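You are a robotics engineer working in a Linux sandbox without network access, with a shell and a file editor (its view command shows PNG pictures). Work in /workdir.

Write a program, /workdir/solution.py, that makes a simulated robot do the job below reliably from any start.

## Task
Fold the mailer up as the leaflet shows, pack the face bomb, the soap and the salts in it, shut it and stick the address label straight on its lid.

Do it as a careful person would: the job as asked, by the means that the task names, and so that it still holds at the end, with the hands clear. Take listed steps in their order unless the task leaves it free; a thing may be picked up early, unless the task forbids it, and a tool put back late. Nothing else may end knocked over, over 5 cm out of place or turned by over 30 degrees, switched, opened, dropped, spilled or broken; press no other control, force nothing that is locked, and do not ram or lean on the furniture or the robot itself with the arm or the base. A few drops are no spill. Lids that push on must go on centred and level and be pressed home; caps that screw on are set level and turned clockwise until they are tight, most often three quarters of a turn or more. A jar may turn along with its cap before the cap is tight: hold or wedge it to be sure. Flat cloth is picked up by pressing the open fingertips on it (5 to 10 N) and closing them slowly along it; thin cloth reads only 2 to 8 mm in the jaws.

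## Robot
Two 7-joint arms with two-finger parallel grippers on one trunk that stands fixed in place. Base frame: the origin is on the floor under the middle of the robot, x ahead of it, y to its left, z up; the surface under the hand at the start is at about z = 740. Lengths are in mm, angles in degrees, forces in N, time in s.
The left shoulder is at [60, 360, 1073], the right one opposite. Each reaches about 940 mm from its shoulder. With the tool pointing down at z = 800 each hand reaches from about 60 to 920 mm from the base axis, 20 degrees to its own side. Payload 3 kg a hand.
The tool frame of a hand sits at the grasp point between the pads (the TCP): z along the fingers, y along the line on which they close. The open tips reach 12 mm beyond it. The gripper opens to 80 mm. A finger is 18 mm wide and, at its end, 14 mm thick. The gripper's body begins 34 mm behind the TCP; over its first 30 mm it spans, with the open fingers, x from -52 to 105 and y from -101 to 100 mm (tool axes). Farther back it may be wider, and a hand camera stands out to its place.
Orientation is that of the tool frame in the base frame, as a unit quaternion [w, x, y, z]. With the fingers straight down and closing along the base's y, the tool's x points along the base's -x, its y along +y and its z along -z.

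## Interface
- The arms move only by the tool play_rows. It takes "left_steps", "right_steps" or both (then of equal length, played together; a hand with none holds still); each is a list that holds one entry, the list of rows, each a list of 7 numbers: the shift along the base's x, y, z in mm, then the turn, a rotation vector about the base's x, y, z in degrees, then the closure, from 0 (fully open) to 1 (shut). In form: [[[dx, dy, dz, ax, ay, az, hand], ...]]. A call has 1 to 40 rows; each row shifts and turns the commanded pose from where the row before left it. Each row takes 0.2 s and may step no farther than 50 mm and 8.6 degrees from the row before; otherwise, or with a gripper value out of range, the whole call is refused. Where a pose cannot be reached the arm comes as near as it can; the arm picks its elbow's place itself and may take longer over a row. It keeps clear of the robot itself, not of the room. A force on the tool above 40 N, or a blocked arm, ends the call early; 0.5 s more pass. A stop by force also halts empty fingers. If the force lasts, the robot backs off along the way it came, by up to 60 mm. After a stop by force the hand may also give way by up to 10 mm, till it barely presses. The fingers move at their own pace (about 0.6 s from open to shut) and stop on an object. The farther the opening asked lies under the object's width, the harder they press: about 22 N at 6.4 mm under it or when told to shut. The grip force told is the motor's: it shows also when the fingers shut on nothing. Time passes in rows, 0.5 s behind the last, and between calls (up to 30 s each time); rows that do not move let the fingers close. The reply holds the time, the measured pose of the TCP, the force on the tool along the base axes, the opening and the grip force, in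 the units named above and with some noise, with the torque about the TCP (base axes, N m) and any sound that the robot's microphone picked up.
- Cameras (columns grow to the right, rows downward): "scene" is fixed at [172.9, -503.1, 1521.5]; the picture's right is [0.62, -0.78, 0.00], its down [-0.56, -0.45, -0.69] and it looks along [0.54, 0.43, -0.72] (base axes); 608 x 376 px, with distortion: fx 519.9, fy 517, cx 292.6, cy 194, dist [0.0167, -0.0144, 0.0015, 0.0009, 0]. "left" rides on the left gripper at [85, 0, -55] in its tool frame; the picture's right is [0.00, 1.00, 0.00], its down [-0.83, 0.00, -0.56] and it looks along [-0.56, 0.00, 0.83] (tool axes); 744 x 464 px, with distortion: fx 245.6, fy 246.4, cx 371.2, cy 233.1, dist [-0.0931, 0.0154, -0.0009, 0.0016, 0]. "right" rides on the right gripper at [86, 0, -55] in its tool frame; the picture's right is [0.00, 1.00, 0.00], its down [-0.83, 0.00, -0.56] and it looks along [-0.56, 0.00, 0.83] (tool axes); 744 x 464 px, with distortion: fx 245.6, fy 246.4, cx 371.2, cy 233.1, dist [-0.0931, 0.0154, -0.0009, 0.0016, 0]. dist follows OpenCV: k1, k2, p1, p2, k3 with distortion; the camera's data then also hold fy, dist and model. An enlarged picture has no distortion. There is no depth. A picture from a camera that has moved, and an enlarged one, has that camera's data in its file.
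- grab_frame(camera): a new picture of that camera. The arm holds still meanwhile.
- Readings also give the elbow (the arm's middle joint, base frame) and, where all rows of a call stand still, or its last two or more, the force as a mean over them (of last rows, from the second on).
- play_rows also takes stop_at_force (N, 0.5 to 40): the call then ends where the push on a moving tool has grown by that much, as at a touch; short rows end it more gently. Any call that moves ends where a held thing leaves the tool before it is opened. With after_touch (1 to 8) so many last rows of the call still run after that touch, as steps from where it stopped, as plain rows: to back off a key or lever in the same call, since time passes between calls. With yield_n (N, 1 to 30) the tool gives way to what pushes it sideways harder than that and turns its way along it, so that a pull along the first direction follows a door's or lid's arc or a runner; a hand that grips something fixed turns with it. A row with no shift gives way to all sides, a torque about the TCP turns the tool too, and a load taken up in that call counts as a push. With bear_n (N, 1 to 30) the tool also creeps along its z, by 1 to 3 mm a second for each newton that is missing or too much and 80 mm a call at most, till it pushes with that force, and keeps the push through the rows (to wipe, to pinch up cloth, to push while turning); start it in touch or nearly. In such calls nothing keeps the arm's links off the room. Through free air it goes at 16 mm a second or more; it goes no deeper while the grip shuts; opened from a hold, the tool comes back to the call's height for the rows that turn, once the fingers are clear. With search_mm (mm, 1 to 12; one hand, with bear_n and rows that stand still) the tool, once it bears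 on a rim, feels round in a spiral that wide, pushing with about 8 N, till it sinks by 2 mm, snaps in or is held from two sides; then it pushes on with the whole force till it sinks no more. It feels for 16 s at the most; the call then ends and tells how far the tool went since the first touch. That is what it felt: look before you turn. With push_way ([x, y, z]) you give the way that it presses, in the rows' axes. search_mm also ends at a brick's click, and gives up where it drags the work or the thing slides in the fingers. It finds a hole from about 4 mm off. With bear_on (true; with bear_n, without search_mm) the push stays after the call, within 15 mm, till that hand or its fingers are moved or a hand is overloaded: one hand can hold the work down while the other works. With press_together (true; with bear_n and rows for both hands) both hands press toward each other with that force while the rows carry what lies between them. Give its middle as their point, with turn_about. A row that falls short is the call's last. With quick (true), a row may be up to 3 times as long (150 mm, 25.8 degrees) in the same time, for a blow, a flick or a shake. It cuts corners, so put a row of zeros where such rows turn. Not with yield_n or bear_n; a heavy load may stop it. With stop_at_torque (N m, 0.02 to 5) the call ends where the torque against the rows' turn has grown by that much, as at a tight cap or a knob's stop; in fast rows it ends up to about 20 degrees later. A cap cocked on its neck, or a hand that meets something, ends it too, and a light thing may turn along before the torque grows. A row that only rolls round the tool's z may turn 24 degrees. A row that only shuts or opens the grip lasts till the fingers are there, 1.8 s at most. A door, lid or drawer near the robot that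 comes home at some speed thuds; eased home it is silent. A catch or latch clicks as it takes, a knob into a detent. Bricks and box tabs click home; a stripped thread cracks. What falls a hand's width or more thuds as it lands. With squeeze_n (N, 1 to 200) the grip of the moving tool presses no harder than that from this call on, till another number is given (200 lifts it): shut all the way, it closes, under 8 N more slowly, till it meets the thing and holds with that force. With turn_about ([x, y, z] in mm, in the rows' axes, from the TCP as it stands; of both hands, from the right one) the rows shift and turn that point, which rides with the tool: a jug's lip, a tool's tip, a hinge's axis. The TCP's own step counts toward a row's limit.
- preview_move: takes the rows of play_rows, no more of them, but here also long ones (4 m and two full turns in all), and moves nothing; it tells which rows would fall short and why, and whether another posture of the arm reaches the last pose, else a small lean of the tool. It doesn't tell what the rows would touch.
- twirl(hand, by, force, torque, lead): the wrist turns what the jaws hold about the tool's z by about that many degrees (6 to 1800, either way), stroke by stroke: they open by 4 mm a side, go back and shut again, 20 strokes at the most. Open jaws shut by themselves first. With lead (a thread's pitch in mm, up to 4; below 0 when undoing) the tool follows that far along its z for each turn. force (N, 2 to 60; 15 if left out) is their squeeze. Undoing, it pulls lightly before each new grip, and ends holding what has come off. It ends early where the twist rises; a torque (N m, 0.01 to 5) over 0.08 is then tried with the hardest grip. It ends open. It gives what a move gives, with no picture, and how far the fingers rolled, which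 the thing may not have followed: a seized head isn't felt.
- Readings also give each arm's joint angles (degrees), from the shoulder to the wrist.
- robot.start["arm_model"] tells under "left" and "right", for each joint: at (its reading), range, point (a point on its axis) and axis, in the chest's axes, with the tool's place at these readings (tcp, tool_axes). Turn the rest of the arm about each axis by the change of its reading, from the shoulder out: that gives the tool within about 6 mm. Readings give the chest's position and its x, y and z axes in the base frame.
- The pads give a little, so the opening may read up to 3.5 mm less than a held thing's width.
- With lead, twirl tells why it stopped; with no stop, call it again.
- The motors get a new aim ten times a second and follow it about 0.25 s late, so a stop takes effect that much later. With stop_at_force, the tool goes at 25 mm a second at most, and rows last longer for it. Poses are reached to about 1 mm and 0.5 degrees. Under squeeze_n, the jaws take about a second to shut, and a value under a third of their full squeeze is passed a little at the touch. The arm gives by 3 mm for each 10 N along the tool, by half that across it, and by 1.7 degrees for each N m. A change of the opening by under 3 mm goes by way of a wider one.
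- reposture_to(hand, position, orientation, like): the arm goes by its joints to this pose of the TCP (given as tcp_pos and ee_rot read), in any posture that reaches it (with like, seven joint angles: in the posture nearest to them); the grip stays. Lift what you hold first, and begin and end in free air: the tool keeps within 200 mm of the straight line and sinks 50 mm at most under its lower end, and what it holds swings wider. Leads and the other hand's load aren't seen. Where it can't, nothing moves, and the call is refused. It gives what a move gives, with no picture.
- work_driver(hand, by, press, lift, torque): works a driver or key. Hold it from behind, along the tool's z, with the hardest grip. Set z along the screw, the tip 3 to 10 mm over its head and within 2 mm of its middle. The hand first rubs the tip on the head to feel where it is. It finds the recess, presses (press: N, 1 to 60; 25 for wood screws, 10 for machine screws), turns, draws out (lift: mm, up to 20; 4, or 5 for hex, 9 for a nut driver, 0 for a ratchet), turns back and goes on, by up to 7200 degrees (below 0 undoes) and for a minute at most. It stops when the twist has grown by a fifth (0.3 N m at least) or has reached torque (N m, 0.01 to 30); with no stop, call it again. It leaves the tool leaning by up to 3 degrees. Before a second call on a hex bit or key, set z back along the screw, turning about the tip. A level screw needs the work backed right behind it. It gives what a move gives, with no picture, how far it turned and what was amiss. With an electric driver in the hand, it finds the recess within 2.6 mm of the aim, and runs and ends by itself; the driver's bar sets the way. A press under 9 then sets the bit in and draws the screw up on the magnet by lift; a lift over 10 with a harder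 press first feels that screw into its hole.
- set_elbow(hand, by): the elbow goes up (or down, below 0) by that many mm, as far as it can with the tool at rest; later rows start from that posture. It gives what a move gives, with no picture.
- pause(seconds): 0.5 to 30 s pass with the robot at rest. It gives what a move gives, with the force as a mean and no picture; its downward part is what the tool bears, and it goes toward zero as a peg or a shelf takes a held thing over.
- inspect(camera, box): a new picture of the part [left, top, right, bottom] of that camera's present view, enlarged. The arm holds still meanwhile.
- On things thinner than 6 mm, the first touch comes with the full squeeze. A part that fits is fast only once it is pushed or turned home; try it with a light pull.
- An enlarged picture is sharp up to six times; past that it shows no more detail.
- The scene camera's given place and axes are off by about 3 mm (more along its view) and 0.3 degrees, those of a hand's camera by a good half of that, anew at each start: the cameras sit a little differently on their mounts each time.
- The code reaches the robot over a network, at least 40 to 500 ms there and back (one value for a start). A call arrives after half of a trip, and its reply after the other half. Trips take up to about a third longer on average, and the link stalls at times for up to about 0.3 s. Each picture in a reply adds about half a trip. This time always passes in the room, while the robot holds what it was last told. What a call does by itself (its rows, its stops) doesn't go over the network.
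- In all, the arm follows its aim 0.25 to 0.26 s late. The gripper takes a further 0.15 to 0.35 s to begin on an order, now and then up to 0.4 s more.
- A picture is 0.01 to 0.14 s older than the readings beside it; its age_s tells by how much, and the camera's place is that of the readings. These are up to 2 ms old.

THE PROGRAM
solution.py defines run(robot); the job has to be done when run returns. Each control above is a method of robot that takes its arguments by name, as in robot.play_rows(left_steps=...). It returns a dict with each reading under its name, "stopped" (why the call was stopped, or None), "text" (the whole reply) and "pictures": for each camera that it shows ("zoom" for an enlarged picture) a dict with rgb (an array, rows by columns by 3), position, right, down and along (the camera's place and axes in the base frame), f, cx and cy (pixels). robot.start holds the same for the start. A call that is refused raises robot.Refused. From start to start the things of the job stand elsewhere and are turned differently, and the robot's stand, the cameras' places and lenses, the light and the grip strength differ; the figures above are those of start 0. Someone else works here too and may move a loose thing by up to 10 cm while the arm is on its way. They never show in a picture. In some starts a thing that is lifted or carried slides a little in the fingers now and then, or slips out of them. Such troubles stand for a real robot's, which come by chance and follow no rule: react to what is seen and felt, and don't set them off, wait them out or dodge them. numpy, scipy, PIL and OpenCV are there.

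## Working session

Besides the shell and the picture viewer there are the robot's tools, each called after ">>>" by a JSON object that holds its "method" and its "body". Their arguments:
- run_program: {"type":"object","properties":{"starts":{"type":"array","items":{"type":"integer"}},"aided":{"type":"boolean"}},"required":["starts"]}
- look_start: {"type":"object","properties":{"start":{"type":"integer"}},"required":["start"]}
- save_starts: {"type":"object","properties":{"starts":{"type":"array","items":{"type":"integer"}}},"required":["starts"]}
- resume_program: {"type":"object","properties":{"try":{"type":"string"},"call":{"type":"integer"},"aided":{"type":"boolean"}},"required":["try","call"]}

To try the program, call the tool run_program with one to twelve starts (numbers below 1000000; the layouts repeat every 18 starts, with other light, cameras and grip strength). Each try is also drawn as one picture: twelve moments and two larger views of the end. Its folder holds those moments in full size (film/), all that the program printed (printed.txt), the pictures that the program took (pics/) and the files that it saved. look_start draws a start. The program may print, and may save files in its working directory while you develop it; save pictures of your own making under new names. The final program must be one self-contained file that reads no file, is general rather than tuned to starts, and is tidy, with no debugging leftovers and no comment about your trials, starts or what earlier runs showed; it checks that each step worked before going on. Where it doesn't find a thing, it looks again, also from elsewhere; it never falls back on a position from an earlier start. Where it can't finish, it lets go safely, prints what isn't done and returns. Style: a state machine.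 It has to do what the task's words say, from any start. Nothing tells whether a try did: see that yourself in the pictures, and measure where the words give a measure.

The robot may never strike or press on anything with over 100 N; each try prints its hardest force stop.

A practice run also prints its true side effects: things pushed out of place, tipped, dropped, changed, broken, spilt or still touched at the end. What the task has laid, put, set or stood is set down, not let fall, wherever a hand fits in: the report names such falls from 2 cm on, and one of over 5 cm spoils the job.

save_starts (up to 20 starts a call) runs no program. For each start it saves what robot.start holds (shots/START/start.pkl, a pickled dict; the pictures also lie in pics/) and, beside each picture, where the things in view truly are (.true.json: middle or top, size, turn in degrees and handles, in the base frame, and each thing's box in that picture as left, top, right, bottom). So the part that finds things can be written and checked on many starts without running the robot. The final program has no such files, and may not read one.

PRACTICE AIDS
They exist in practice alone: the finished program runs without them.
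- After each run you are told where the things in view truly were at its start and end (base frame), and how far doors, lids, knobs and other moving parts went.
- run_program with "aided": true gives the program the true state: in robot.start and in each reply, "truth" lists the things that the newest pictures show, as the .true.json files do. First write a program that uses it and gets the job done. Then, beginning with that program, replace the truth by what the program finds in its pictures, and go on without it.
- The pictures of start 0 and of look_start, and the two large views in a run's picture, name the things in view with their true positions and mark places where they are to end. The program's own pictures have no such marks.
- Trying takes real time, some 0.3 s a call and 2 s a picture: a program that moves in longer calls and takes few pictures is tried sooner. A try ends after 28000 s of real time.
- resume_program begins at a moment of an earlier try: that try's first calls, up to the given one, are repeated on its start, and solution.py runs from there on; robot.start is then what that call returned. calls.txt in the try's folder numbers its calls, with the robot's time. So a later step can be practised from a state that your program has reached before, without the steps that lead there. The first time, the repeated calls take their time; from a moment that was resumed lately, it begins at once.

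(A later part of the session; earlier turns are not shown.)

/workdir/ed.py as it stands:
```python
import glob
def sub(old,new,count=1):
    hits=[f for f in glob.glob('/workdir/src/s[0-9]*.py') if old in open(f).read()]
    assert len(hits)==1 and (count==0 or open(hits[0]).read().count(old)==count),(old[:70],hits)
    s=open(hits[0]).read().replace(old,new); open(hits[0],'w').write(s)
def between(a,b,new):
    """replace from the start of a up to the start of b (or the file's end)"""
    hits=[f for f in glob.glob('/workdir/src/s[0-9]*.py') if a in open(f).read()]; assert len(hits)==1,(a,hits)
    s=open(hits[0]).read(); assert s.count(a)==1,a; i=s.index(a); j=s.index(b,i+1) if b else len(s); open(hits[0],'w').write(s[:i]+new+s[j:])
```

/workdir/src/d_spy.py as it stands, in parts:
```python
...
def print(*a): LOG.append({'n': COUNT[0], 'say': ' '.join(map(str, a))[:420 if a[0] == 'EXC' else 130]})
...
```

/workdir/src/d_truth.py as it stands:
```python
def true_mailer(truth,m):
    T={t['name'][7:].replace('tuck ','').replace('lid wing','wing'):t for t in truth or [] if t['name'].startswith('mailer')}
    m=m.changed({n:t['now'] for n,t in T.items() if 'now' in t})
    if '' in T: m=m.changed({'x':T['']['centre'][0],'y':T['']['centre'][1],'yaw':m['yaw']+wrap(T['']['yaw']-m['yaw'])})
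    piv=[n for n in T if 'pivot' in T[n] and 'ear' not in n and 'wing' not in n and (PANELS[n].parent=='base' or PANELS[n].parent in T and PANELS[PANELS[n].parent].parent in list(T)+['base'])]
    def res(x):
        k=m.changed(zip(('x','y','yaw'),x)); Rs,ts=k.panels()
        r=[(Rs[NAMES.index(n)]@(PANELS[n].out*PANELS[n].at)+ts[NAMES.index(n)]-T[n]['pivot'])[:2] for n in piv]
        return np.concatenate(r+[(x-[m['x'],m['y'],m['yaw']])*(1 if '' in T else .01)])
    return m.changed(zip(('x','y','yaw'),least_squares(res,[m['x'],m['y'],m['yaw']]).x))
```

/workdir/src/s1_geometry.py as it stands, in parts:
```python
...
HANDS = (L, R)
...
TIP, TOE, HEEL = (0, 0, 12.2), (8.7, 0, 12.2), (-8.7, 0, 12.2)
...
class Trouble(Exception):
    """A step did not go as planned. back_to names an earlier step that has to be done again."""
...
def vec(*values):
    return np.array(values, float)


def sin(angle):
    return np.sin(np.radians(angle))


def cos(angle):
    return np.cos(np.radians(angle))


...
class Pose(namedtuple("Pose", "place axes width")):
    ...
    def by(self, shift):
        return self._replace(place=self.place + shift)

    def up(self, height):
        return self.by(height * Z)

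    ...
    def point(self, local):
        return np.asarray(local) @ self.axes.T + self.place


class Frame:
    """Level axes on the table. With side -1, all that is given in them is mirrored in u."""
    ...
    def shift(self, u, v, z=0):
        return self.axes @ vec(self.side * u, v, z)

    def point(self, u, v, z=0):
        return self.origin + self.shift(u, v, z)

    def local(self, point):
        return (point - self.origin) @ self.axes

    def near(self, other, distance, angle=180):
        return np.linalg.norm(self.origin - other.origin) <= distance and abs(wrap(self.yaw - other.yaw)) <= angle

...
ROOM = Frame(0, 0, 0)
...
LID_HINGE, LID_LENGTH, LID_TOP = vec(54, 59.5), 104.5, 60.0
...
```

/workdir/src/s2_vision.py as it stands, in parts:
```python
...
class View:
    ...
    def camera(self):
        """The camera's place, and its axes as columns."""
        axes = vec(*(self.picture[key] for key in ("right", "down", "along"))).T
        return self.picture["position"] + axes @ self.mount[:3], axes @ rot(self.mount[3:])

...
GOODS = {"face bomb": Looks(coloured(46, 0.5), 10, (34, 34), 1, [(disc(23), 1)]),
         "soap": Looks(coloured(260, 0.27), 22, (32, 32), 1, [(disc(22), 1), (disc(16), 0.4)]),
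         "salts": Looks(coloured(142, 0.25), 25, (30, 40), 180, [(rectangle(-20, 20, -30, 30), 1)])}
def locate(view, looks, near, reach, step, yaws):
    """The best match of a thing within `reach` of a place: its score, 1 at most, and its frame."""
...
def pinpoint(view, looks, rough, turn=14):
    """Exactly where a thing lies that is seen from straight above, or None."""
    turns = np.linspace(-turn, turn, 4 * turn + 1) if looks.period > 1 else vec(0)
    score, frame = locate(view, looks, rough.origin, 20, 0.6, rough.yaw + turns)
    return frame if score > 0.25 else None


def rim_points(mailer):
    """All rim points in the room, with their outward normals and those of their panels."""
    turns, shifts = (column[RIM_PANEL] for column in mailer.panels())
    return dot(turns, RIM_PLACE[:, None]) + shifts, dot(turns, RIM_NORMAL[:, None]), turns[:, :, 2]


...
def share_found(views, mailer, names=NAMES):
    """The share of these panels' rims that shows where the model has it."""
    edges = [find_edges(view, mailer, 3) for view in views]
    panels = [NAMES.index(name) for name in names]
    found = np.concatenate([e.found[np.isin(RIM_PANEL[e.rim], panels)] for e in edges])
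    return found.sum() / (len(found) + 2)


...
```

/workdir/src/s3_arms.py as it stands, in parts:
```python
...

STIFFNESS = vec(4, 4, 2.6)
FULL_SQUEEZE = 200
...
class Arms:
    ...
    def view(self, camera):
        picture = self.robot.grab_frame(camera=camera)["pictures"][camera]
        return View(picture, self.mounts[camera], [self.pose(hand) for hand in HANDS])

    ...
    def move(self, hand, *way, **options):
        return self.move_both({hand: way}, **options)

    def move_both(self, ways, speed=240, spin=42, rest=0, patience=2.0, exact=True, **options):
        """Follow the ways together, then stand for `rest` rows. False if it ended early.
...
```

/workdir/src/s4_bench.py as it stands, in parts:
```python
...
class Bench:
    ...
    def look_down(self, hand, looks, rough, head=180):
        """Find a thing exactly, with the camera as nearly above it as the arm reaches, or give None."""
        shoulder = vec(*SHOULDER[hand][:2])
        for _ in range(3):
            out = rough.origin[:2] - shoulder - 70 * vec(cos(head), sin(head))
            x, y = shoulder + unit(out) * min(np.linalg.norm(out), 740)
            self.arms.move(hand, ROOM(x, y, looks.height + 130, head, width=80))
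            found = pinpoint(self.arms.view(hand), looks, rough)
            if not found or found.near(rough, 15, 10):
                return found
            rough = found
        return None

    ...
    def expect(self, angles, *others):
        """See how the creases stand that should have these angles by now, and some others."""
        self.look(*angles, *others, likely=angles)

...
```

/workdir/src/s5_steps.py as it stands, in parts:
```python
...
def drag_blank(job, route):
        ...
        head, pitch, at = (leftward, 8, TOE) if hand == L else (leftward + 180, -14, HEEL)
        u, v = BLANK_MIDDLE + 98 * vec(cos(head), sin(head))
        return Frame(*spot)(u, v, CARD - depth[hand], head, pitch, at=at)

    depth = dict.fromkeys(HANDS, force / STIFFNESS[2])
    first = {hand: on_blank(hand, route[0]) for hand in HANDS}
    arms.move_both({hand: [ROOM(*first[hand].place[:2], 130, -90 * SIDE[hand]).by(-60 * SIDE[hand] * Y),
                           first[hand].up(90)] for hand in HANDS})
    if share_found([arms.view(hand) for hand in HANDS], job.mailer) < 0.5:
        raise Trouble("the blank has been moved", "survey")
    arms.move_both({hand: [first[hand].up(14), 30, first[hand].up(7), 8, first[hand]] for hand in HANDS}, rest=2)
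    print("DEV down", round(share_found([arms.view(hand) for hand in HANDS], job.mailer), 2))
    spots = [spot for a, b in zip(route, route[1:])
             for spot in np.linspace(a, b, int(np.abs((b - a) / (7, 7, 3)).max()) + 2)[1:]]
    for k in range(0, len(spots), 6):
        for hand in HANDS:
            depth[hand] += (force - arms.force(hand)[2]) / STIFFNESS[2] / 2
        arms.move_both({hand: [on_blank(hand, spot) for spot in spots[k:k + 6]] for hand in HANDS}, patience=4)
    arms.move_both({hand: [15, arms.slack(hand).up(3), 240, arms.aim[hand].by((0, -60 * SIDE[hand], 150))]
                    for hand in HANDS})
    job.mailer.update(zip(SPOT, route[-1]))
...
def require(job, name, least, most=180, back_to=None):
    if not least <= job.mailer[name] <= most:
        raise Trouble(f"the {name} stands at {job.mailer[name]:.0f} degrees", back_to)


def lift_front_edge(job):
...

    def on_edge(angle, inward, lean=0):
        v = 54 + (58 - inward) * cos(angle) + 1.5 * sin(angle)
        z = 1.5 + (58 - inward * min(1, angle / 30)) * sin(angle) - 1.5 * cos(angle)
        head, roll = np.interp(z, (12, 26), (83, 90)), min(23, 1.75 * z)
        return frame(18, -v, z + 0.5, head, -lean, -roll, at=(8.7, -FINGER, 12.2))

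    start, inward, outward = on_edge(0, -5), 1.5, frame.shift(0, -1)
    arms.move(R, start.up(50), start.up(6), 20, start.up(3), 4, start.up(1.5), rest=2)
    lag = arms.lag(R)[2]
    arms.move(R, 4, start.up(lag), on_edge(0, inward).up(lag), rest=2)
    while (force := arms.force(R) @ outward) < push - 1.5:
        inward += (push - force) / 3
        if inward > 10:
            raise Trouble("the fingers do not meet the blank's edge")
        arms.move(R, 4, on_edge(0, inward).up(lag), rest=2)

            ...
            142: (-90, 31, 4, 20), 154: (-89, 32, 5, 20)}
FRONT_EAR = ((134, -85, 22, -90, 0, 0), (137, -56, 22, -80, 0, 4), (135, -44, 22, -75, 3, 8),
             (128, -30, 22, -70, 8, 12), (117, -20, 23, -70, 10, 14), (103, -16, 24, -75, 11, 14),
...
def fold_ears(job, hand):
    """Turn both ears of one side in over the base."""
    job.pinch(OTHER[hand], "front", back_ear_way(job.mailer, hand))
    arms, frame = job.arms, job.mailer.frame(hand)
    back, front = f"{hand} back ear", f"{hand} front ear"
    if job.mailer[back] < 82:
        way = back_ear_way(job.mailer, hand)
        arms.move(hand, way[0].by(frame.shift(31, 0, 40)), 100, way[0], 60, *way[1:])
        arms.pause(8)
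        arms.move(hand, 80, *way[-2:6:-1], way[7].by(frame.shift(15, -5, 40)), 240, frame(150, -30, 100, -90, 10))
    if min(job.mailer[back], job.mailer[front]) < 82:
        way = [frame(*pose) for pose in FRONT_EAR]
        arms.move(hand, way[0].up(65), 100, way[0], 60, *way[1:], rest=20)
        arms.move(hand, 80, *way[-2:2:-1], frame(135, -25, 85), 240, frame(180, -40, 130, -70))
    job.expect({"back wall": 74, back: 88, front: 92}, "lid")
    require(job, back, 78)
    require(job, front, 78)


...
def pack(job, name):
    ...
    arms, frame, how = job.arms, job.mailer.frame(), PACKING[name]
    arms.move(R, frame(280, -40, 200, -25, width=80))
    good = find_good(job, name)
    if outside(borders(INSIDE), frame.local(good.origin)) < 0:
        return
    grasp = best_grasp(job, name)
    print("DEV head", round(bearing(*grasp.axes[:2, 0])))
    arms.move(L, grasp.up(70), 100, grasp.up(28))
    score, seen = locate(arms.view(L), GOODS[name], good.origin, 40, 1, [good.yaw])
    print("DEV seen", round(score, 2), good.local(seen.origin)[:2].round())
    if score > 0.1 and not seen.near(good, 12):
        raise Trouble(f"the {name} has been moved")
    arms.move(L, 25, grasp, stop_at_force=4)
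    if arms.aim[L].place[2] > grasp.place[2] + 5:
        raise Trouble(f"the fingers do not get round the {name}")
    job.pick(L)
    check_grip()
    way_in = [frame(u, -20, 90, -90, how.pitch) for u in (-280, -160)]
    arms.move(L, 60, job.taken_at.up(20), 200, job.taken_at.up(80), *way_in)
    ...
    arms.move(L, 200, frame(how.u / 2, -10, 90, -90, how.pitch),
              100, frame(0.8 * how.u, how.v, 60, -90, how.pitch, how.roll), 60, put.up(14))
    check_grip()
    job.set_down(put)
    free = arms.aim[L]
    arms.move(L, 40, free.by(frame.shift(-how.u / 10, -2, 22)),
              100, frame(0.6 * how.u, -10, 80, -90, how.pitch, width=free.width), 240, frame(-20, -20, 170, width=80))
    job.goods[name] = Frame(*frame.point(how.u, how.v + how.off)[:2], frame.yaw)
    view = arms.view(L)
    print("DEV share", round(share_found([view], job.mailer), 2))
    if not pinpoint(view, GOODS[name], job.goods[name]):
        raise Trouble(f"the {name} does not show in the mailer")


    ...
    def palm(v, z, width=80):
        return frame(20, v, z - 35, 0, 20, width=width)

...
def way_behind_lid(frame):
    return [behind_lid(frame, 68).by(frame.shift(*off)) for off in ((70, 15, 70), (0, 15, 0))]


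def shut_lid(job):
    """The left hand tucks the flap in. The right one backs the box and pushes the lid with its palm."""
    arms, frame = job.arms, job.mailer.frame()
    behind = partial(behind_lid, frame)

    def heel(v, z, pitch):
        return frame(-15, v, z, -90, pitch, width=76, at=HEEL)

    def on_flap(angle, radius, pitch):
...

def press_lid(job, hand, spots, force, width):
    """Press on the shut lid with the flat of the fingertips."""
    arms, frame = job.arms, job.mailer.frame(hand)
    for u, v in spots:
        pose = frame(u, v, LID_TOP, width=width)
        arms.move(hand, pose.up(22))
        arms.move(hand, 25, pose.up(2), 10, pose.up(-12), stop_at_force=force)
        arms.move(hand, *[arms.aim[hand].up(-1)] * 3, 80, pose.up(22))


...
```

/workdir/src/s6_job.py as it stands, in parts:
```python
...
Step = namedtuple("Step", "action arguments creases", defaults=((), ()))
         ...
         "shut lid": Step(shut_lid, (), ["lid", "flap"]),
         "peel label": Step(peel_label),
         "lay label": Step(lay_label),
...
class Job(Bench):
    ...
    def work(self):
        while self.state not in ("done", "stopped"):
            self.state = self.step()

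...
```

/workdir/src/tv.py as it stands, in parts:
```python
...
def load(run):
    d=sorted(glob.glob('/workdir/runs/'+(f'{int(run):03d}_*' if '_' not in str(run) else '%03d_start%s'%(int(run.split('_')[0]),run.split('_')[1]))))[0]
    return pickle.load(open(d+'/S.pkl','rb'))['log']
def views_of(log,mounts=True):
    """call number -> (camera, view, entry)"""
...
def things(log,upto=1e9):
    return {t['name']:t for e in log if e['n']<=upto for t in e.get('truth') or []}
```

```bash
cd /workdir; cat > /tmp/e.py <<'E'
from ed import *
# check of the blank after touching down
sub('''    if share_found([arms.view(hand) for hand in HANDS], job.mailer) < 0.5:
        raise Trouble("the blank has been moved", "survey")
''','')
sub('''    print("DEV down", round(share_found([arms.view(hand) for hand in HANDS], job.mailer), 2))
''','''    if share_found([arms.view(hand) for hand in HANDS], job.mailer) < 0.4:
        raise Trouble("the blank has been moved", "survey")
''')
sub('''    print("DEV share", round(share_found([view], job.mailer), 2))
    if not pinpoint(view, GOODS[name], job.goods[name]):
''','''    if not pinpoint(view, GOODS[name], job.goods[name]) or share_found([view], job.mailer) < 0.25:
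''')
sub('STIFFNESS = vec(4, 4, 2.6)','STIFFNESS = vec(5.5, 5.5, 2.6)')
sub('arms.move(R, start.up(50), start.up(6), 20,','arms.move(R, 120, start.up(50), start.up(6), 20,')
sub('FRONT_EAR = ((134, -85,','FRONT_EAR = ((134, -76,')
sub('''        arms.move(hand, way[0].up(65), 100, way[0], 60, *way[1:], rest=20)
''','''        start = way[0].by(frame.shift(0, 0.8 * min(job.mailer[front], -12)))
        arms.move(hand, start.up(65), 100, start, 60, *way[1:], rest=20)
''')
sub('''            self.arms.move(hand, ROOM(x, y, looks.height + 130, head, width=80))
''','''            height = 240 if rough.near(self.mailer.frame(), 260) else looks.height + 130
            self.arms.move(hand, ROOM(x, y, height, head, width=80))
''')
sub('def rim_points(mailer):','''def with_side(view, looks, frame):
    """The looks of a good for a camera close by, which sees its side too."""
    eye, top = frame.local(view.camera()[0]), vec(*looks.patches[0][0])
    foot = top + (eye[:2] - top) * (looks.height - 4) / eye[2]
    return looks._replace(patches=[(foot, 1), *looks.patches])


def rim_points(mailer):''')
sub('''    score, seen = locate(arms.view(L), GOODS[name], good.origin, 40, 1, [good.yaw])
''','''    view = arms.view(L)
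    score, seen = locate(view, with_side(view, GOODS[name], good), good.origin, 40, 1, [good.yaw])
''')
sub('if score > 0.1 and not seen.near','if score > 0.25 and not seen.near')
between('def shut_lid(job):','def press_lid(job, hand','''# For each gape of the lid: the left fingers' angle and distance from its hinge, and their pitch.
TUCKING = {68: (56, 109, 15), 58: (46, 103, 18), 50: (36, 99, 20), 42: (27, 97, 22), 33: (18, 97, 24),
           25: (10, 98, 26), 18: (5, 101, 28)}


def shut_lid(job):
    """The left hand tucks the flap in. The right one backs the box and pushes the lid with its palm."""
    arms, frame = job.arms, job.mailer.frame()
    behind = partial(behind_lid, frame)
    gapes = [gape for gape in TUCKING if gape < 94 - job.mailer["lid"]]
    if not gapes:
        return

    def heel(v, z, pitch):
        return frame(-15, v, z, -90, pitch, width=76, at=HEEL)

    def on_flap(angle, radius, pitch, gap=0):
        return heel(*LID_HINGE + (radius + gap) * vec(-cos(angle), sin(angle)), pitch)

    arms.move_both({L: [frame(-120, 0, 260, -110, 10, width=76), heel(50, 250, 5)],
                    R: [frame(200, 100, 150, 0, 10, width=60), way_behind_lid(frame)[0]]})
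    if job.mailer["lid"] < 10:
        _, v, z = job.mailer.point("flap", 0, 263.5)
        way = [60, heel(v + 19, z + 3, 5), heel(v + 5, z - 8, 5), on_flap(68, 116, 12)]
    else:
        way = [heel(-60, 230, 10), on_flap(*TUCKING[gapes[0]], gap=50), 40]
    arms.move(L, *way, on_flap(*TUCKING[gapes[0]]))
    arms.move(R, way_behind_lid(frame)[1], 30, *(behind(gape) for gape in TUCKING if gape >= gapes[0]))
    for gape in gapes[1:]:
        arms.move_both({L: [on_flap(*TUCKING[gape])], R: [behind(gape)]}, speed=40, spin=15)
        if arms.force(R)[2] > 24:
            raise Trouble("the lid is stuck")
    arms.move(L, 30, heel(-70, 80, 28), 100, heel(-110, 90, 20), 240, frame(-170, -90, 150, -130, width=76))
    for gape in (12, 6, 3, 0, -2):
        arms.move(R, 15, behind(gape), rest=4)
        if arms.force(R)[2] > 28:
            break
    arms.move(R, 20, behind(8), behind(8).by(frame.shift(0, 5, 30)), 100, frame(60, 80, 160, 0, width=60))
    job.mailer["flap"] = 90
    job.expect({"lid": 89})
    require(job, "lid", 78)


def seat_lid(job):
    """Press the lid home."""
    press_lid(job, R, [(0, -34)], 6, width=70)
    job.expect({"lid": 91})
    require(job, "lid", 83, back_to="shut lid")


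''')
sub('''         "peel label": Step''','''         "seat lid": Step(seat_lid, (), ["lid"]),
         "peel label": Step''')
E
PYTHONPATH=. python3 /tmp/e.py; cd src; cat > t14.py <<'E'
import sys
from tv import *
for run in sys.argv[1:]:
    log=load(run); V=views_of(log)
    for i,e in enumerate(log):
        if 'say' in e and e['say'].startswith('=='): st=e['say'][3:]
        if 'say' in e and 'DEV seen' in e['say']:
            v=V[e['n']][1](); t=things(log,e['n'])[st]; c=t['centre']; looks=GOODS[st]; g=Frame(c[0],c[1],t['yaw']); o=[]
            for a,b in((0,0),(20,0),(-20,0),(0,20)):
                h=Frame(c[0]+a,c[1]+b,t['yaw']); s,f=locate(v,with_side(v,looks,h),h.origin,40,1,[h.yaw]); o.append('%.2f %.0f'%(s,np.linalg.norm(g.local(f.origin))))
            print(run,st[:4],*o,sep=' | ')
E
python3 t14.py 80_128 80_129 80_130 80_131 80_132 80_133 80_134 80_135 80_137 79_124 | sort -k3,3 | cut -c4-
cat > x.py <<'E'
def trial(job):
    force = job.arms.force; count = [0]
    def fake(hand):
        count[0] += 1
        return force(hand) + (30 if count[0] == 5 else 0)
    job.arms.__class__.force = lambda s, hand: fake(hand)
    job.work()
E
cd ..; ./mk x.py "@80_130:shut lid" "=peel label"
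```

```text
124 | face | 0.62 2 | 0.65 4 | 0.58 1 | 0.62 3
128 | face | 0.58 4 | 0.61 5 | 0.56 3 | 0.61 6
129 | face | 0.59 5 | 0.63 6 | 0.55 3 | 0.61 6
130 | face | 0.60 3 | 0.64 3 | 0.56 2 | 0.60 3
131 | face | 0.57 4 | 0.61 5 | 0.53 3 | 0.57 5
132 | face | 0.62 1 | 0.63 3 | 0.61 0 | 0.61 1
132 | face | 0.64 2 | 0.67 3 | 0.61 0 | 0.64 2
133 | face | 0.59 4 | 0.63 6 | 0.56 2 | 0.59 5
134 | face | 0.76 4 | 0.77 5 | 0.75 4 | 0.75 3
135 | face | 0.65 1 | 0.64 1 | 0.66 1 | 0.65 0
137 | face | 0.80 3 | 0.80 5 | 0.79 3 | 0.78 3
124 | salt | 0.97 1 | 0.97 2 | 0.94 1 | 0.95 2
128 | salt | 0.98 0 | 0.96 1 | 0.96 0 | 0.95 0
129 | salt | 0.97 3 | 0.97 4 | 0.95 4 | 0.97 4
130 | salt | 0.98 1 | 0.97 1 | 0.95 1 | 0.97 1
131 | salt | 0.97 2 | 0.97 3 | 0.94 3 | 0.96 2
132 | salt | 0.97 0 | 0.98 0 | 0.95 1 | 0.97 1
133 | salt | 0.97 4 | 0.96 5 | 0.93 4 | 0.96 4
134 | salt | 0.98 1 | 0.96 2 | 0.97 1 | 0.96 2
135 | salt | 0.98 1 | 0.96 1 | 0.97 1 | 0.97 1
137 | salt | 0.97 1 | 0.97 1 | 0.97 0 | 0.96 0
124 | soap | 0.82 2 | 0.82 3 | 0.76 2 | 0.76 3
124 | soap | 0.82 4 | 0.80 4 | 0.81 4 | 0.77 5
128 | soap | 0.77 4 | 0.80 3 | 0.66 4 | 0.66 3
129 | soap | 0.76 5 | 0.83 5 | 0.61 6 | 0.74 5
130 | soap | 0.82 2 | 0.82 2 | 0.77 2 | 0.77 3
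131 | soap | 0.82 5 | 0.81 5 | 0.76 4 | 0.76 5
132 | soap | 0.82 3 | 0.83 3 | 0.77 3 | 0.78 4
133 | soap | 0.80 6 | 0.83 6 | 0.72 5 | 0.77 7
134 | soap | 0.83 1 | 0.84 3 | 0.73 2 | 0.76 2
135 | soap | 0.82 1 | 0.84 3 | 0.70 2 | 0.72 2
137 | soap | 0.80 4 | 0.80 4 | 0.68 3 | 0.71 3
080_start130 301 shut lid
```

```bash
cd /workdir; cat > /tmp/e.py <<'E'
from ed import *
between('    score, seen = locate(view, with_side','        raise Trouble(f"the {name} has been moved")','''    seen = pinpoint(view, with_side(view, GOODS[name], good), good)
    print("DEV seen", seen and good.local(seen.origin)[:2].round())
    if not seen or not seen.near(good, 13):
''')
E
PYTHONPATH=. python3 /tmp/e.py; ./mk x.py "@80_130:shut lid" "=peel label"
```

```text
080_start130 301 shut lid
```

>>> {"method": "resume_program", "body": {"try": "080_start130", "call": 301, "aided": true}}

```text
start 130: the program ran to its end; ended at 846 s after 71 calls; force stops 5, the hardest at 49 N; side effects: none; picture: runs/081_start130/film.png
truly, at the start (base frame, mm): mailer middle [578.0, -73.0, 741.0], turned -105.0 degrees; face bomb middle [866.0, 281.0, 756.0], turned 34.0 degrees; mailer inside top [581.0, -74.0, 743.0], turned -105.0 degrees; soap middle [781.0, 278.0, 754.0], turned 92.0 degrees; salts middle [696.0, 275.0, 755.0], turned 92.0 degrees; address label middle [679.0, -375.0, 815.0], turned -57.0 degrees; mailer right outer wall middle [544.0, -196.0, 741.0], turned to -0.0 degrees (shut 90.0, open 0.0); mailer right wall top middle [536.0, -227.0, 741.0], turned to 0.0 degrees (shut 90.0, open 0.0); mailer right front ear middle [468.0, -166.0, 741.0], turned to -0.0 degrees (shut 90.0, open 0.0); mailer right inner wall middle [527.0, -258.0,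 741.0], turned to 0.0 degrees (shut 90.0, open 0.0); mailer right back ear middle [625.0, -209.0, 741.0], turned to 0.0 degrees (shut 90.0, open 0.0); mailer left inner wall middle [628.0, 112.0, 741.0], turned to 0.0 degrees (shut 90.0, open 0.0); mailer left wall top middle [619.0, 81.0, 741.0], turned to 0.0 degrees (shut 90.0, open 0.0); mailer front wall middle [498.0, -51.0, 741.0], turned to 0.0 degrees (shut 90.0, open 0.0); mailer back wall middle [658.0, -95.0, 741.0], turned to -0.0 degrees (shut 90.0, open 0.0); order pan middle [781.0, 278.0, 745.0], turned 92.0 degrees
truly, at the end (base frame, mm): mailer middle [641.0, 24.0, 741.0], turned -100.0 degrees; face bomb middle [667.0, 71.0, 755.0], turned 22.0 degrees; mailer inside top [645.0, 23.0, 743.0], turned -100.0 degrees; soap middle [656.0, -27.0, 753.0], turned 82.0 degrees; salts middle [639.0, 25.0, 754.0], turned 81.0 degrees; address label middle [679.0, -375.0, 815.0], turned -57.0 degrees; mailer tuck flap middle [607.0, 30.0, 878.0], turned to 63.8 degrees (shut 90.0, open 0.0); mailer lid middle [662.0, 20.0, 841.0], turned to 35.6 degrees (shut 90.0, open 0.0); mailer left lid wing middle [660.0, 108.0, 829.0], turned to 93.2 degrees (shut 90.0, open 0.0); mailer right lid wing middle [631.0, -62.0, 829.0], turned to 92.9 degrees (shut 90.0, open 0.0); mailer left wall top middle [657.0, 118.0, 800.0], turned to 86.0 degrees (shut 90.0, open 0.0); mailer back wall middle [694.0, 15.0, 771.0], turned to 91.3 degrees (shut 90.0, open 0.0); mailer right wall top middle [625.0, -70.0, 800.0], turned to 85.9 degrees (shut 90.0, open 0.0); mailer left outer wall middle [658.0, 121.0, 771.0], turned to 89.5 degrees (shut 90.0, open 0.0); mailer front wall middle [586.0, 33.0, 770.0], turned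 to 85.7 degrees (shut 90.0, open 0.0); mailer left front ear middle [625.0, 123.0, 771.0], turned to 89.4 degrees (shut 90.0, open 0.0)
truly, parts that move: mailer right outer wall turns from 90 (shut) to 0 (open) degrees: -0 at the start, -0 to 90.5 on the way, 89.5 at the end; mailer right wall top turns from 90 (shut) to 0 (open) degrees: 0 at the start, 0 to 96.5 on the way, 85.9 at the end; mailer right front ear turns from 90 (shut) to 0 (open) degrees: -0 at the start, -27.9 to 155.6 on the way, 89.4 at the end; mailer right inner wall turns from 90 (shut) to 0 (open) degrees: 0 at the start, 0 to 110.8 on the way, 93.4 at the end; mailer right back ear turns from 90 (shut) to 0 (open) degrees: 0 at the start, -11 to 145.6 on the way, 89.5 at the end; mailer left inner wall turns from 90 (shut) to 0 (open) degrees: 0 at the start, 0 to 110.2 on the way, 93.2 at the end; mailer left wall top turns from 90 (shut) to 0 (open) degrees: 0 at the start, -0.9 to 94.5 on the way, 86 at the end; mailer front wall turns from 90 (shut) to 0 (open) degrees: 0 at the start, 0 to 146.8 on the way, 85.7 at the end
```

```bash
cd /workdir; ./lg 81 301 400
```

```text
301 run:1664 L(486,133,230)w80 R(466,-166,230)w80
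!301 == shut lid
302 shut_lid:1437 L(-16,42,248)w76 R(105,108,94)w59 F=87 B=84 flap=48 feL=90 beL=90 wgL=93 oL=89 tL=90 iL=90 feR=89 beR=89 wgR=93 oR=90 tR=8
303 shut_lid:1444 L(-15,-16,149)(-0,0,5)w76 lid=25 flap=83 tL=86
304 shut_lid:1445 R(35,94,24)w59 B=88
305 shut_lid:1447 L(-15,-28,134)(1,-2,7)w76 R(35,96,25)(-0,1,2)w60 lid=33 flap=94
306 shut_lid:1447 L(-14,-37,117)(0,-3,5)w76 lid=43 flap=105
307 shut_lid:1447 L(-15,-43,102)(-1,-4,4)w76 lid=51 flap=108
308 shut_lid:1447 L(-15,-46,98)(0,-4,0)w76 R(35,99,27)(1,3,4)w60 lid=45 JOLT r r2
309 shut_lid:1447 L(-15,-45,92)(-0,-4,-1)w76 R(35,100,26)(0,4,10)w60 lid=49 flap=114 iL=93
310 shut_lid:1447 L(-15,-47,85)(-1,-5,-1)w76 lid=54
311 shut_lid:1447 L(-15,-51,72)(0,-3,-0)w76 R(34,104,26)(-2,3,10)w59 lid=62
!311 shut lid: the lid is stuck
!311 == recover
312 back_off:673 L(-15,-68,113)w76 R(34,103,24)(-0,1,5)w59 B=91 flap=64
313 back_off:675 L(-85,-74,229)w76
314 back_off:673 R(36,108,65)w59 M(0,-11,-3) lid=35
315 back_off:675 R(105,112,227)w59 M(0,-11,-3)
318 sure M(0,-11,-3)
319 sure M(0,-11,-3)
   seen (534,-23,263) (-0.4,-1.4,0.2) lid=42 flap=65
!319 == shut lid
320 shut_lid:1437 L(-15,41,249)w76 R(108,110,92)w59
321 shut_lid:1444 L(-15,-35,114)w76 M(-1,31,-0) lid=41 flap=76
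322 shut_lid:1445 R(42,112,43)(2,0,5)w60 M(-23,31,-0) lid=47 flap=65 stopped in row 5 (right hand): limit at 45 N
323 shut_lid:1445 R(42,113,43)(1,1,3)w63 M(-23,30,-0) flap=67
324 shut_lid:1445 R(38,113,39)(11,2,36)w63 M(-25,30,-1) lid=53 flap=64
325 shut_lid:1445 L(-14,-35,115)(1,-5,2)w76 R(35,105,43)(1,6,4)w76 M(-30,16,-2) lid=49 flap=77 stopped in row 6 (right hand): limit at 49 N
!325 shut lid: stopped in row 6 (right hand): the force on the tool passed its limit at 49 N
!325 == recover
326 back_off:673 L(-15,-49,156)w76 R(34,104,43)(-1,1,2)w62 M(-30,15,-2) lid=38 flap=64
327 back_off:675 L(-85,-57,229)w76 M(-30,14,-2)
328 back_off:673 R(34,124,82)w60 M(-30,13,-3)
329 back_off:675 R(104,132,228)w60 M(-30,13,-3)
332 sure M(-30,13,-3)
333 sure M(-30,13,-3)
   seen (550,4,260) (-0.2,-1.2,0.1) lid=42 flap=62
!333 == shut lid
334 shut_lid:1437 L(-16,41,249)w76 R(105,108,94)w60
335 shut_lid:1444 L(-16,-33,114)w76 M(-2,33,1) lid=42 flap=75
336 shut_lid:1445 R(38,111,46)(1,0,6)w61 M(-23,33,1) lid=51 flap=64 stopped in row 5 (right hand): limit at 44 N
337 shut_lid:1445 R(39,111,46)(-1,-0,6)w64 M(-24,33,1)
338 shut_lid:1445 R(38,110,40)(1,-1,2)w70 M(-25,25,0) lid=47 flap=67 stopped in row 4 (right hand): limit at 44 N
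!338 shut lid: stopped in row 4 (right hand): the force on the tool passed its limit at 44 N
!338 == recover
339 back_off:673 L(-15,-50,157)w76 M(-24,25,0) lid=41 flap=64
340 back_off:675 L(-83,-62,228)w76 M(-24,25,-0)
341 back_off:673 R(37,136,77)w60 M(-24,25,-0) lid=35
342 back_off:675 R(107,148,230)w60 M(-24,25,-0)
346 sure M(-24,25,-0)
347 sure M(-24,25,-0)
   seen (579,22,260) (-0.2,-1.9,0.0) lid=42 flap=64
!347 == shut lid
348 shut_lid:1437 L(-15,42,249)w76 R(105,108,93)w60 M(-2,0,-0)
349 shut_lid:1444 L(-15,-35,114)w76 M(-2,31,-0) lid=42 flap=75
350 shut_lid:1445 R(52,108,45)(4,3,20)w61 M(-11,31,0) lid=55 flap=64 right : row 3 (row 3: the arm is stretched; short by 18.0 mm and 0.0 de
!350 shut lid: the right hand cannot reach
!350 == recover
351 back_off:673 L(-15,-50,157)w76 M(-11,31,0)
352 back_off:675 L(-83,-62,229)w76 M(-12,30,1)
353 back_off:673 R(49,109,49)(-0,0,3)w60 M(-12,29,0) lid=42 right : row 4 (row 4: the arm is stretched; short by 5.0 mm and 0.0 degrees)
354 back_off:675 R(118,123,228)w60 M(-13,29,1) lid=35
357 sure M(-13,29,0)
358 sure M(-13,29,0)
   seen (610,28,261) (0.4,-1.7,0.1) lid=42 flap=64
!358 == shut lid
359 shut_lid:1437 L(-14,42,250)w76 R(106,106,93)w60
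360 shut_lid:1444 L(-15,-34,115)w76 M(-1,32,-0) lid=42 flap=74
361 shut_lid:1445 M(-1,32,-0)  right : row 1 (row 1: the arm is stretched; short by 34.0 mm and 0.0 degrees)
!361 shut lid: the right hand cannot reach
!361 == recover
362 back_off:673 L(-16,-49,157)w76 M(-0,32,-0) lid=36 flap=64
363 back_off:675 L(-84,-60,227)w76 M(-0,32,-0)
364 back_off:673 M(-0,32,-0)  right : row 2 (row 2: the arm is stretched; short by 9.0 mm and 0.0 degrees)
365 back_off:675 R(175,119,229)w60 M(-1,32,-1)
368 sure M(-1,32,-0)
369 sure M(-1,32,-0)
   seen (642,22,261) (0.2,-1.6,0.2) lid=42 flap=64
!369 == shut lid
370 shut_lid:1437 L(-16,42,249)w76 R(120,108,103)w60  right : row 11 (row 11: the arm is stretched; short by 18.0 mm and 6.0 degrees)
!370 shut lid: the right hand cannot reach
!370 == give up
!370 Not done: shut lid, seat lid, peel label, lay label, press label
371 back_off:673 R(121,109,107)w60  right : row 2 (row 2: the arm is stretched; short by 8.0 mm and 0.0 degrees)
372 back_off:675 R(189,121,228)w60 M(-2,-1,-0)
```

```bash
cd /workdir; cat > /tmp/e.py <<'E'
from ed import *
sub('if gape < 94 - job.mailer["lid"]]','if gape < 180 - job.mailer["back wall"] - job.mailer["lid"]]')
between('        way = [60, heel(v + 19','        arms.move_both({L: [on_flap(*TUCKING[gape])]','''        arms.move(L, 60, heel(v + 19, z + 3, 5), heel(v + 5, z - 8, 5), on_flap(68, 116, 12), on_flap(*TUCKING[68]))
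    else:
        arms.move(L, heel(-60, 230, 10), on_flap(*TUCKING[gapes[0]], gap=50))
    arms.move(R, way_behind_lid(frame)[1], 30, behind(68))
    for gape in gapes:
''')
E
PYTHONPATH=. python3 /tmp/e.py; sed -i 's/== 5/== 6/' src/x.py; ./mk x.py "@80_130:shut lid" "=peel label"
```

```text
080_start130 301 shut lid
```

>>> {"method": "resume_program", "body": {"try": "080_start130", "call": 301, "aided": true}}

```text
start 130: the program ran to its end; ended at 921 s after 114 calls; force stops 0; side effects: none; picture: runs/082_start130/film.png
truly, at the start (base frame, mm): mailer middle [578.0, -73.0, 741.0], turned -105.0 degrees; face bomb middle [866.0, 281.0, 756.0], turned 34.0 degrees; mailer inside top [581.0, -74.0, 743.0], turned -105.0 degrees; soap middle [781.0, 278.0, 754.0], turned 92.0 degrees; salts middle [696.0, 275.0, 755.0], turned 92.0 degrees; address label middle [679.0, -375.0, 815.0], turned -57.0 degrees; mailer right outer wall middle [544.0, -196.0, 741.0], turned to -0.0 degrees (shut 90.0, open 0.0); mailer right wall top middle [536.0, -227.0, 741.0], turned to 0.0 degrees (shut 90.0, open 0.0); mailer right front ear middle [468.0, -166.0, 741.0], turned to -0.0 degrees (shut 90.0, open 0.0); mailer right inner wall middle [527.0, -258.0, 741.0], turned to 0.0 degrees (shut 90.0, open 0.0); mailer right back ear middle [625.0, -209.0, 741.0], turned to 0.0 degrees (shut 90.0, open 0.0); mailer left inner wall middle [628.0, 112.0, 741.0], turned to 0.0 degrees (shut 90.0, open 0.0); mailer left wall top middle [619.0, 81.0, 741.0], turned to 0.0 degrees (shut 90.0, open 0.0); mailer front wall middle [498.0, -51.0, 741.0], turned to 0.0 degrees (shut 90.0, open 0.0); mailer back wall middle [658.0, -95.0, 741.0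], turned to -0.0 degrees (shut 90.0, open 0.0); order pan middle [781.0, 278.0, 745.0], turned 92.0 degrees
truly, at the end (base frame, mm): mailer middle [527.0, -22.0, 741.0], turned -106.0 degrees; face bomb middle [559.0, 23.0, 755.0], turned 17.0 degrees; mailer inside top [531.0, -23.0, 743.0], turned -106.0 degrees; soap middle [535.0, -73.0, 753.0], turned 76.0 degrees; salts middle [525.0, -21.0, 754.0], turned 74.0 degrees; address label middle [679.0, -375.0, 815.0], turned -57.0 degrees; mailer tuck flap middle [480.0, -9.0, 879.0], turned to -18.1 degrees (shut 90.0, open 0.0); mailer right lid wing middle [500.0, -104.0, 812.0], turned to 92.9 degrees (shut 90.0, open 0.0); mailer left lid wing middle [548.0, 61.0, 812.0], turned to 93.2 degrees (shut 90.0, open 0.0); mailer right wall top middle [500.0, -114.0, 800.0], turned to 85.9 degrees (shut 90.0, open 0.0); mailer left wall top middle [553.0, 69.0, 800.0], turned to 86.1 degrees (shut 90.0, open 0.0); mailer left front ear middle [522.0, 78.0, 771.0], turned to 89.4 degrees (shut 90.0, open 0.0); mailer right front ear middle [469.0, -104.0, 771.0], turned to 89.4 degrees (shut 90.0, open 0.0); mailer right outer wall middle [499.0, -117.0, 771.0], turned to 89.5 degrees (shut 90.0, open 0.0); mailer lid middle [536.0, -25.0, 829.0], turned to 54.0 degrees (shut 90.0, open 0.0); mailer left outer wall middle [554.0, 72.0, 771.0], turned to 89.5 degrees (shut 90.0, open 0.0)
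truly, parts that move: mailer right outer wall turns from 90 (shut) to 0 (open) degrees: -0 at the start, -0 to 89.5 on the way, 89.5 at the end; mailer right wall top turns from 90 (shut) to 0 (open) degrees: 0 at the start, 0 to 86 on the way, 85.9 at the end; mailer right front ear turns from 90 (shut) to 0 (open) degrees: -0 at the start, -0 to 89.4 on the way, 89.4 at the end; mailer right inner wall turns from 90 (shut) to 0 (open) degrees: 0 at the start, 0 to 93.4 on the way, 93.4 at the end; mailer right back ear turns from 90 (shut) to 0 (open) degrees: 0 at the start, 0 to 89.5 on the way, 89.5 at the end; mailer left inner wall turns from 90 (shut) to 0 (open) degrees: 0 at the start, 0 to 93.2 on the way, 93.2 at the end; mailer left wall top turns from 90 (shut) to 0 (open) degrees: 0 at the start, 0 to 86.2 on the way, 86.1 at the end; mailer front wall turns from 90 (shut) to 0 (open) degrees: 0 at the start, 0 to 85.8 on the way, 85.7 at the end
```

```bash
cd /workdir; ./lg 82 303 400
```

```text
303 shut_lid:1441 L(-15,-16,149)(-1,0,4)w76 lid=25 flap=83 tL=86
304 shut_lid:1444 R(35,94,24)w60 B=88
306 shut_lid:1446 L(-14,-28,133)(3,-2,6)w76 lid=33 flap=96
307 shut_lid:1446 L(-14,-37,117)(-2,-4,4)w76 R(34,97,27)(-2,4,2)w59 lid=43 flap=104
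308 shut_lid:1446 L(-15,-43,102)(0,-4,5)w76 lid=51 flap=108
309 shut_lid:1446 L(-15,-49,87)(-0,-3,2)w76 R(34,102,25)(-1,4,4)w59 lid=57 iL=93
310 shut_lid:1446 L(-15,-53,74)(-1,-3,1)w76 R(34,105,25)(-2,4,5)w59 lid=63
!310 shut lid: the lid is stuck
!310 == recover
311 back_off:673 L(-15,-70,114)w76 R(34,104,25)(-1,1,6)w59 B=91 flap=60
312 back_off:675 L(-85,-76,229)w76
313 back_off:673 R(35,109,67)w59 M(-1,-8,-3) lid=34
314 back_off:675 R(104,114,227)w59 M(-1,-8,-3)
317 sure M(-1,-8,-3)
318 sure M(-1,-8,-3)
   seen (536,-22,263) (-0.6,-1.2,-0.1) lid=41 flap=60
!318 == shut lid
319 shut_lid:1437 L(-15,42,248)w76 R(105,110,93)w60
320 shut_lid:1443 L(-16,-76,144)w76
321 shut_lid:1444 R(34,94,23)w60
322 shut_lid:1446 L(-14,-39,113)(0,-10,-2)w76 R(36,100,31)(1,11,8)w60 M(-0,-4,-1) lid=21 flap=99
323 shut_lid:1446 L(-15,-44,98)(1,-8,-4)w76 R(35,101,31)(0,9,14)w60 M(-1,-4,-1) lid=28 flap=104
324 shut_lid:1446 L(-15,-49,85)(0,-5,-3)w76 R(35,104,31)(1,7,14)w60 M(-1,-4,-1) lid=36
325 shut_lid:1446 L(-15,-53,71)(1,-5,-4)w76 R(34,106,31)(0,5,17)w60 M(-1,-4,-1) lid=44
326 shut_lid:1446 L(-15,-56,63)(0,-3,-2)w76 M(-1,-4,-1) lid=48
327 shut_lid:1449 L(-170,-90,150)w76 R(34,108,23)(-0,-0,6)w60 M(-1,-4,-1) lid=67
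328 shut_lid:1451 R(34,108,21)(0,-1,6)w60 M(-1,-4,-1) lid=74
329 shut_lid:1451 R(34,109,16)(-0,-0,7)w60 M(-1,-4,-1) lid=84
330 shut_lid:1451 R(34,109,16)(1,-2,10)w60 M(-1,-4,-1)
331 shut_lid:1451 R(34,108,15)(2,-3,13)w60 M(-1,-4,-1)
332 shut_lid:1451 M(-1,-4,-1)
333 shut_lid:1454 R(60,81,160)w60 M(0,-5,-2) lid=50 flap=48
337 sure M(0,-5,-2)
338 sure M(0,-5,-2)
   seen (530,-22,261) (-0.6,-1.1,0.2) lid=58
!338 shut lid: the lid stands at 58 degrees
!338 == recover
   seen (531,-22,261) (-0.5,-1.2,-0.0) lid=59 flap=38
!341 == shut lid
342 shut_lid:1437 L(-15,41,248)w76 R(104,108,94)w59
343 shut_lid:1443 L(-15,-93,100)w76
344 shut_lid:1444 R(35,93,24)w59
345 shut_lid:1446 L(-15,-50,84)(-3,-11,-4)w76 R(36,105,33)(-1,15,16)w59 lid=34 flap=78
346 shut_lid:1446 L(-15,-53,71)(-3,-10,-4)w76 R(35,106,34)(0,10,21)w59 lid=40
347 shut_lid:1446 L(-15,-58,62)(-3,-11,-4)w76 R(35,108,35)(0,7,25)w59 lid=48 flap=74
!347 shut lid: the lid is stuck
!347 == recover
348 back_off:673 L(-16,-75,103)w76 R(35,106,26)(1,-0,9)w59 lid=63 flap=-16
349 back_off:675 L(-85,-86,229)w76 R(34,107,23)(-1,0,3)w59 lid=70 flap=-6
350 back_off:673 R(35,108,66)w59 M(-0,-3,-1) lid=50
351 back_off:675 R(105,120,227)w59 M(-0,-3,-1)
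354 sure M(-0,-3,-1)
355 sure M(-0,-3,-2)
   seen (527,-23,260) (-0.4,-1.3,-0.1) lid=57 flap=-5
!355 == shut lid
356 shut_lid:1437 L(-15,41,250)w76 R(105,108,92)w59
357 shut_lid:1443 L(-17,-94,101)w76
358 shut_lid:1444 R(35,95,24)(-0,2,3)w60
359 shut_lid:1446 L(-16,-47,87)(-0,-3,3)w76 R(36,103,24)(-0,5,2)w59 M(-0,4,-1) lid=65 flap=-65
360 shut_lid:1446 L(-15,-52,74)(-2,-3,3)w76 R(36,106,26)(-1,5,5)w59 M(-1,4,-1) lid=72 flap=-70
361 shut_lid:1446 L(-15,-54,65)(-1,-3,2)w76 R(36,110,25)(0,5,7)w59 M(-0,4,-1) lid=77
362 shut_lid:1449 L(-170,-91,150)w76 R(36,108,23)(1,2,5)w59 M(-0,2,-1) lid=69
363 shut_lid:1451 R(36,109,18)(1,1,3)w59 lid=79
364 shut_lid:1451 R(35,109,15)(0,0,5)w60 lid=86
366 shut_lid:1451 R(35,109,14)(0,-0,10)w60
368 shut_lid:1454 R(61,80,160)w59 M(0,0,-2) lid=54 flap=-18
   seen (527,-25,258) (0.2,-1.4,-0.5) lid=61
!373 shut lid: the lid stands at 61 degrees
!373 == recover
376 sure M(-2,-0,0)
377 sure M(-2,-0,0)
   seen (527,-24,258) (-0.1,-1.6,-0.0) lid=61 flap=-18
!377 == shut lid
378 shut_lid:1437 L(-15,41,249)w76 R(105,109,94)w59
379 shut_lid:1443 L(-15,-100,81)w76
380 shut_lid:1444 R(35,95,24)(1,3,4)w60
381 shut_lid:1446 L(-15,-52,72)(-0,-5,-3)w76 R(34,105,30)(-1,6,13)w60 M(-2,-0,-1) lid=50 flap=-49
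382 shut_lid:1446 L(-15,-55,64)(-1,-4,-2)w76 R(33,107,29)(0,2,16)w60 M(-3,2,-2) lid=58 flap=-56
383 shut_lid:1449 L(-170,-91,150)w76 R(35,107,23)(1,2,4)w59 M(-2,1,-2) lid=70
384 shut_lid:1451 R(35,108,19)(0,-1,3)w59 M(-2,1,-2) lid=78
385 shut_lid:1451 R(35,109,15)(-0,-0,3)w59 M(-2,1,-2) lid=85
386 shut_lid:1451 M(-2,1,-2)
387 shut_lid:1451 R(34,109,14)(1,-1,7)w59 M(-2,1,-2)
388 shut_lid:1451 R(34,109,13)(2,-3,11)w59 M(-2,1,-2)
389 shut_lid:1454 R(60,80,159)w59 M(-2,-0,-2) lid=54 flap=-18
393 sure M(-2,-1,-2)
394 sure M(-2,-1,-2)
   seen (527,-24,255) (0.2,-1.1,-0.4) lid=61
!394 shut lid: the lid stands at 61 degrees
!394 == recover
   seen (527,-24,256) (-0.4,-1.4,-0.1) lid=61 flap=-18
!398 == shut lid
399 shut_lid:1437 L(-13,42,249)w76 R(105,110,94)w60
400 shut_lid:1443 L(-14,-101,81)w76
```

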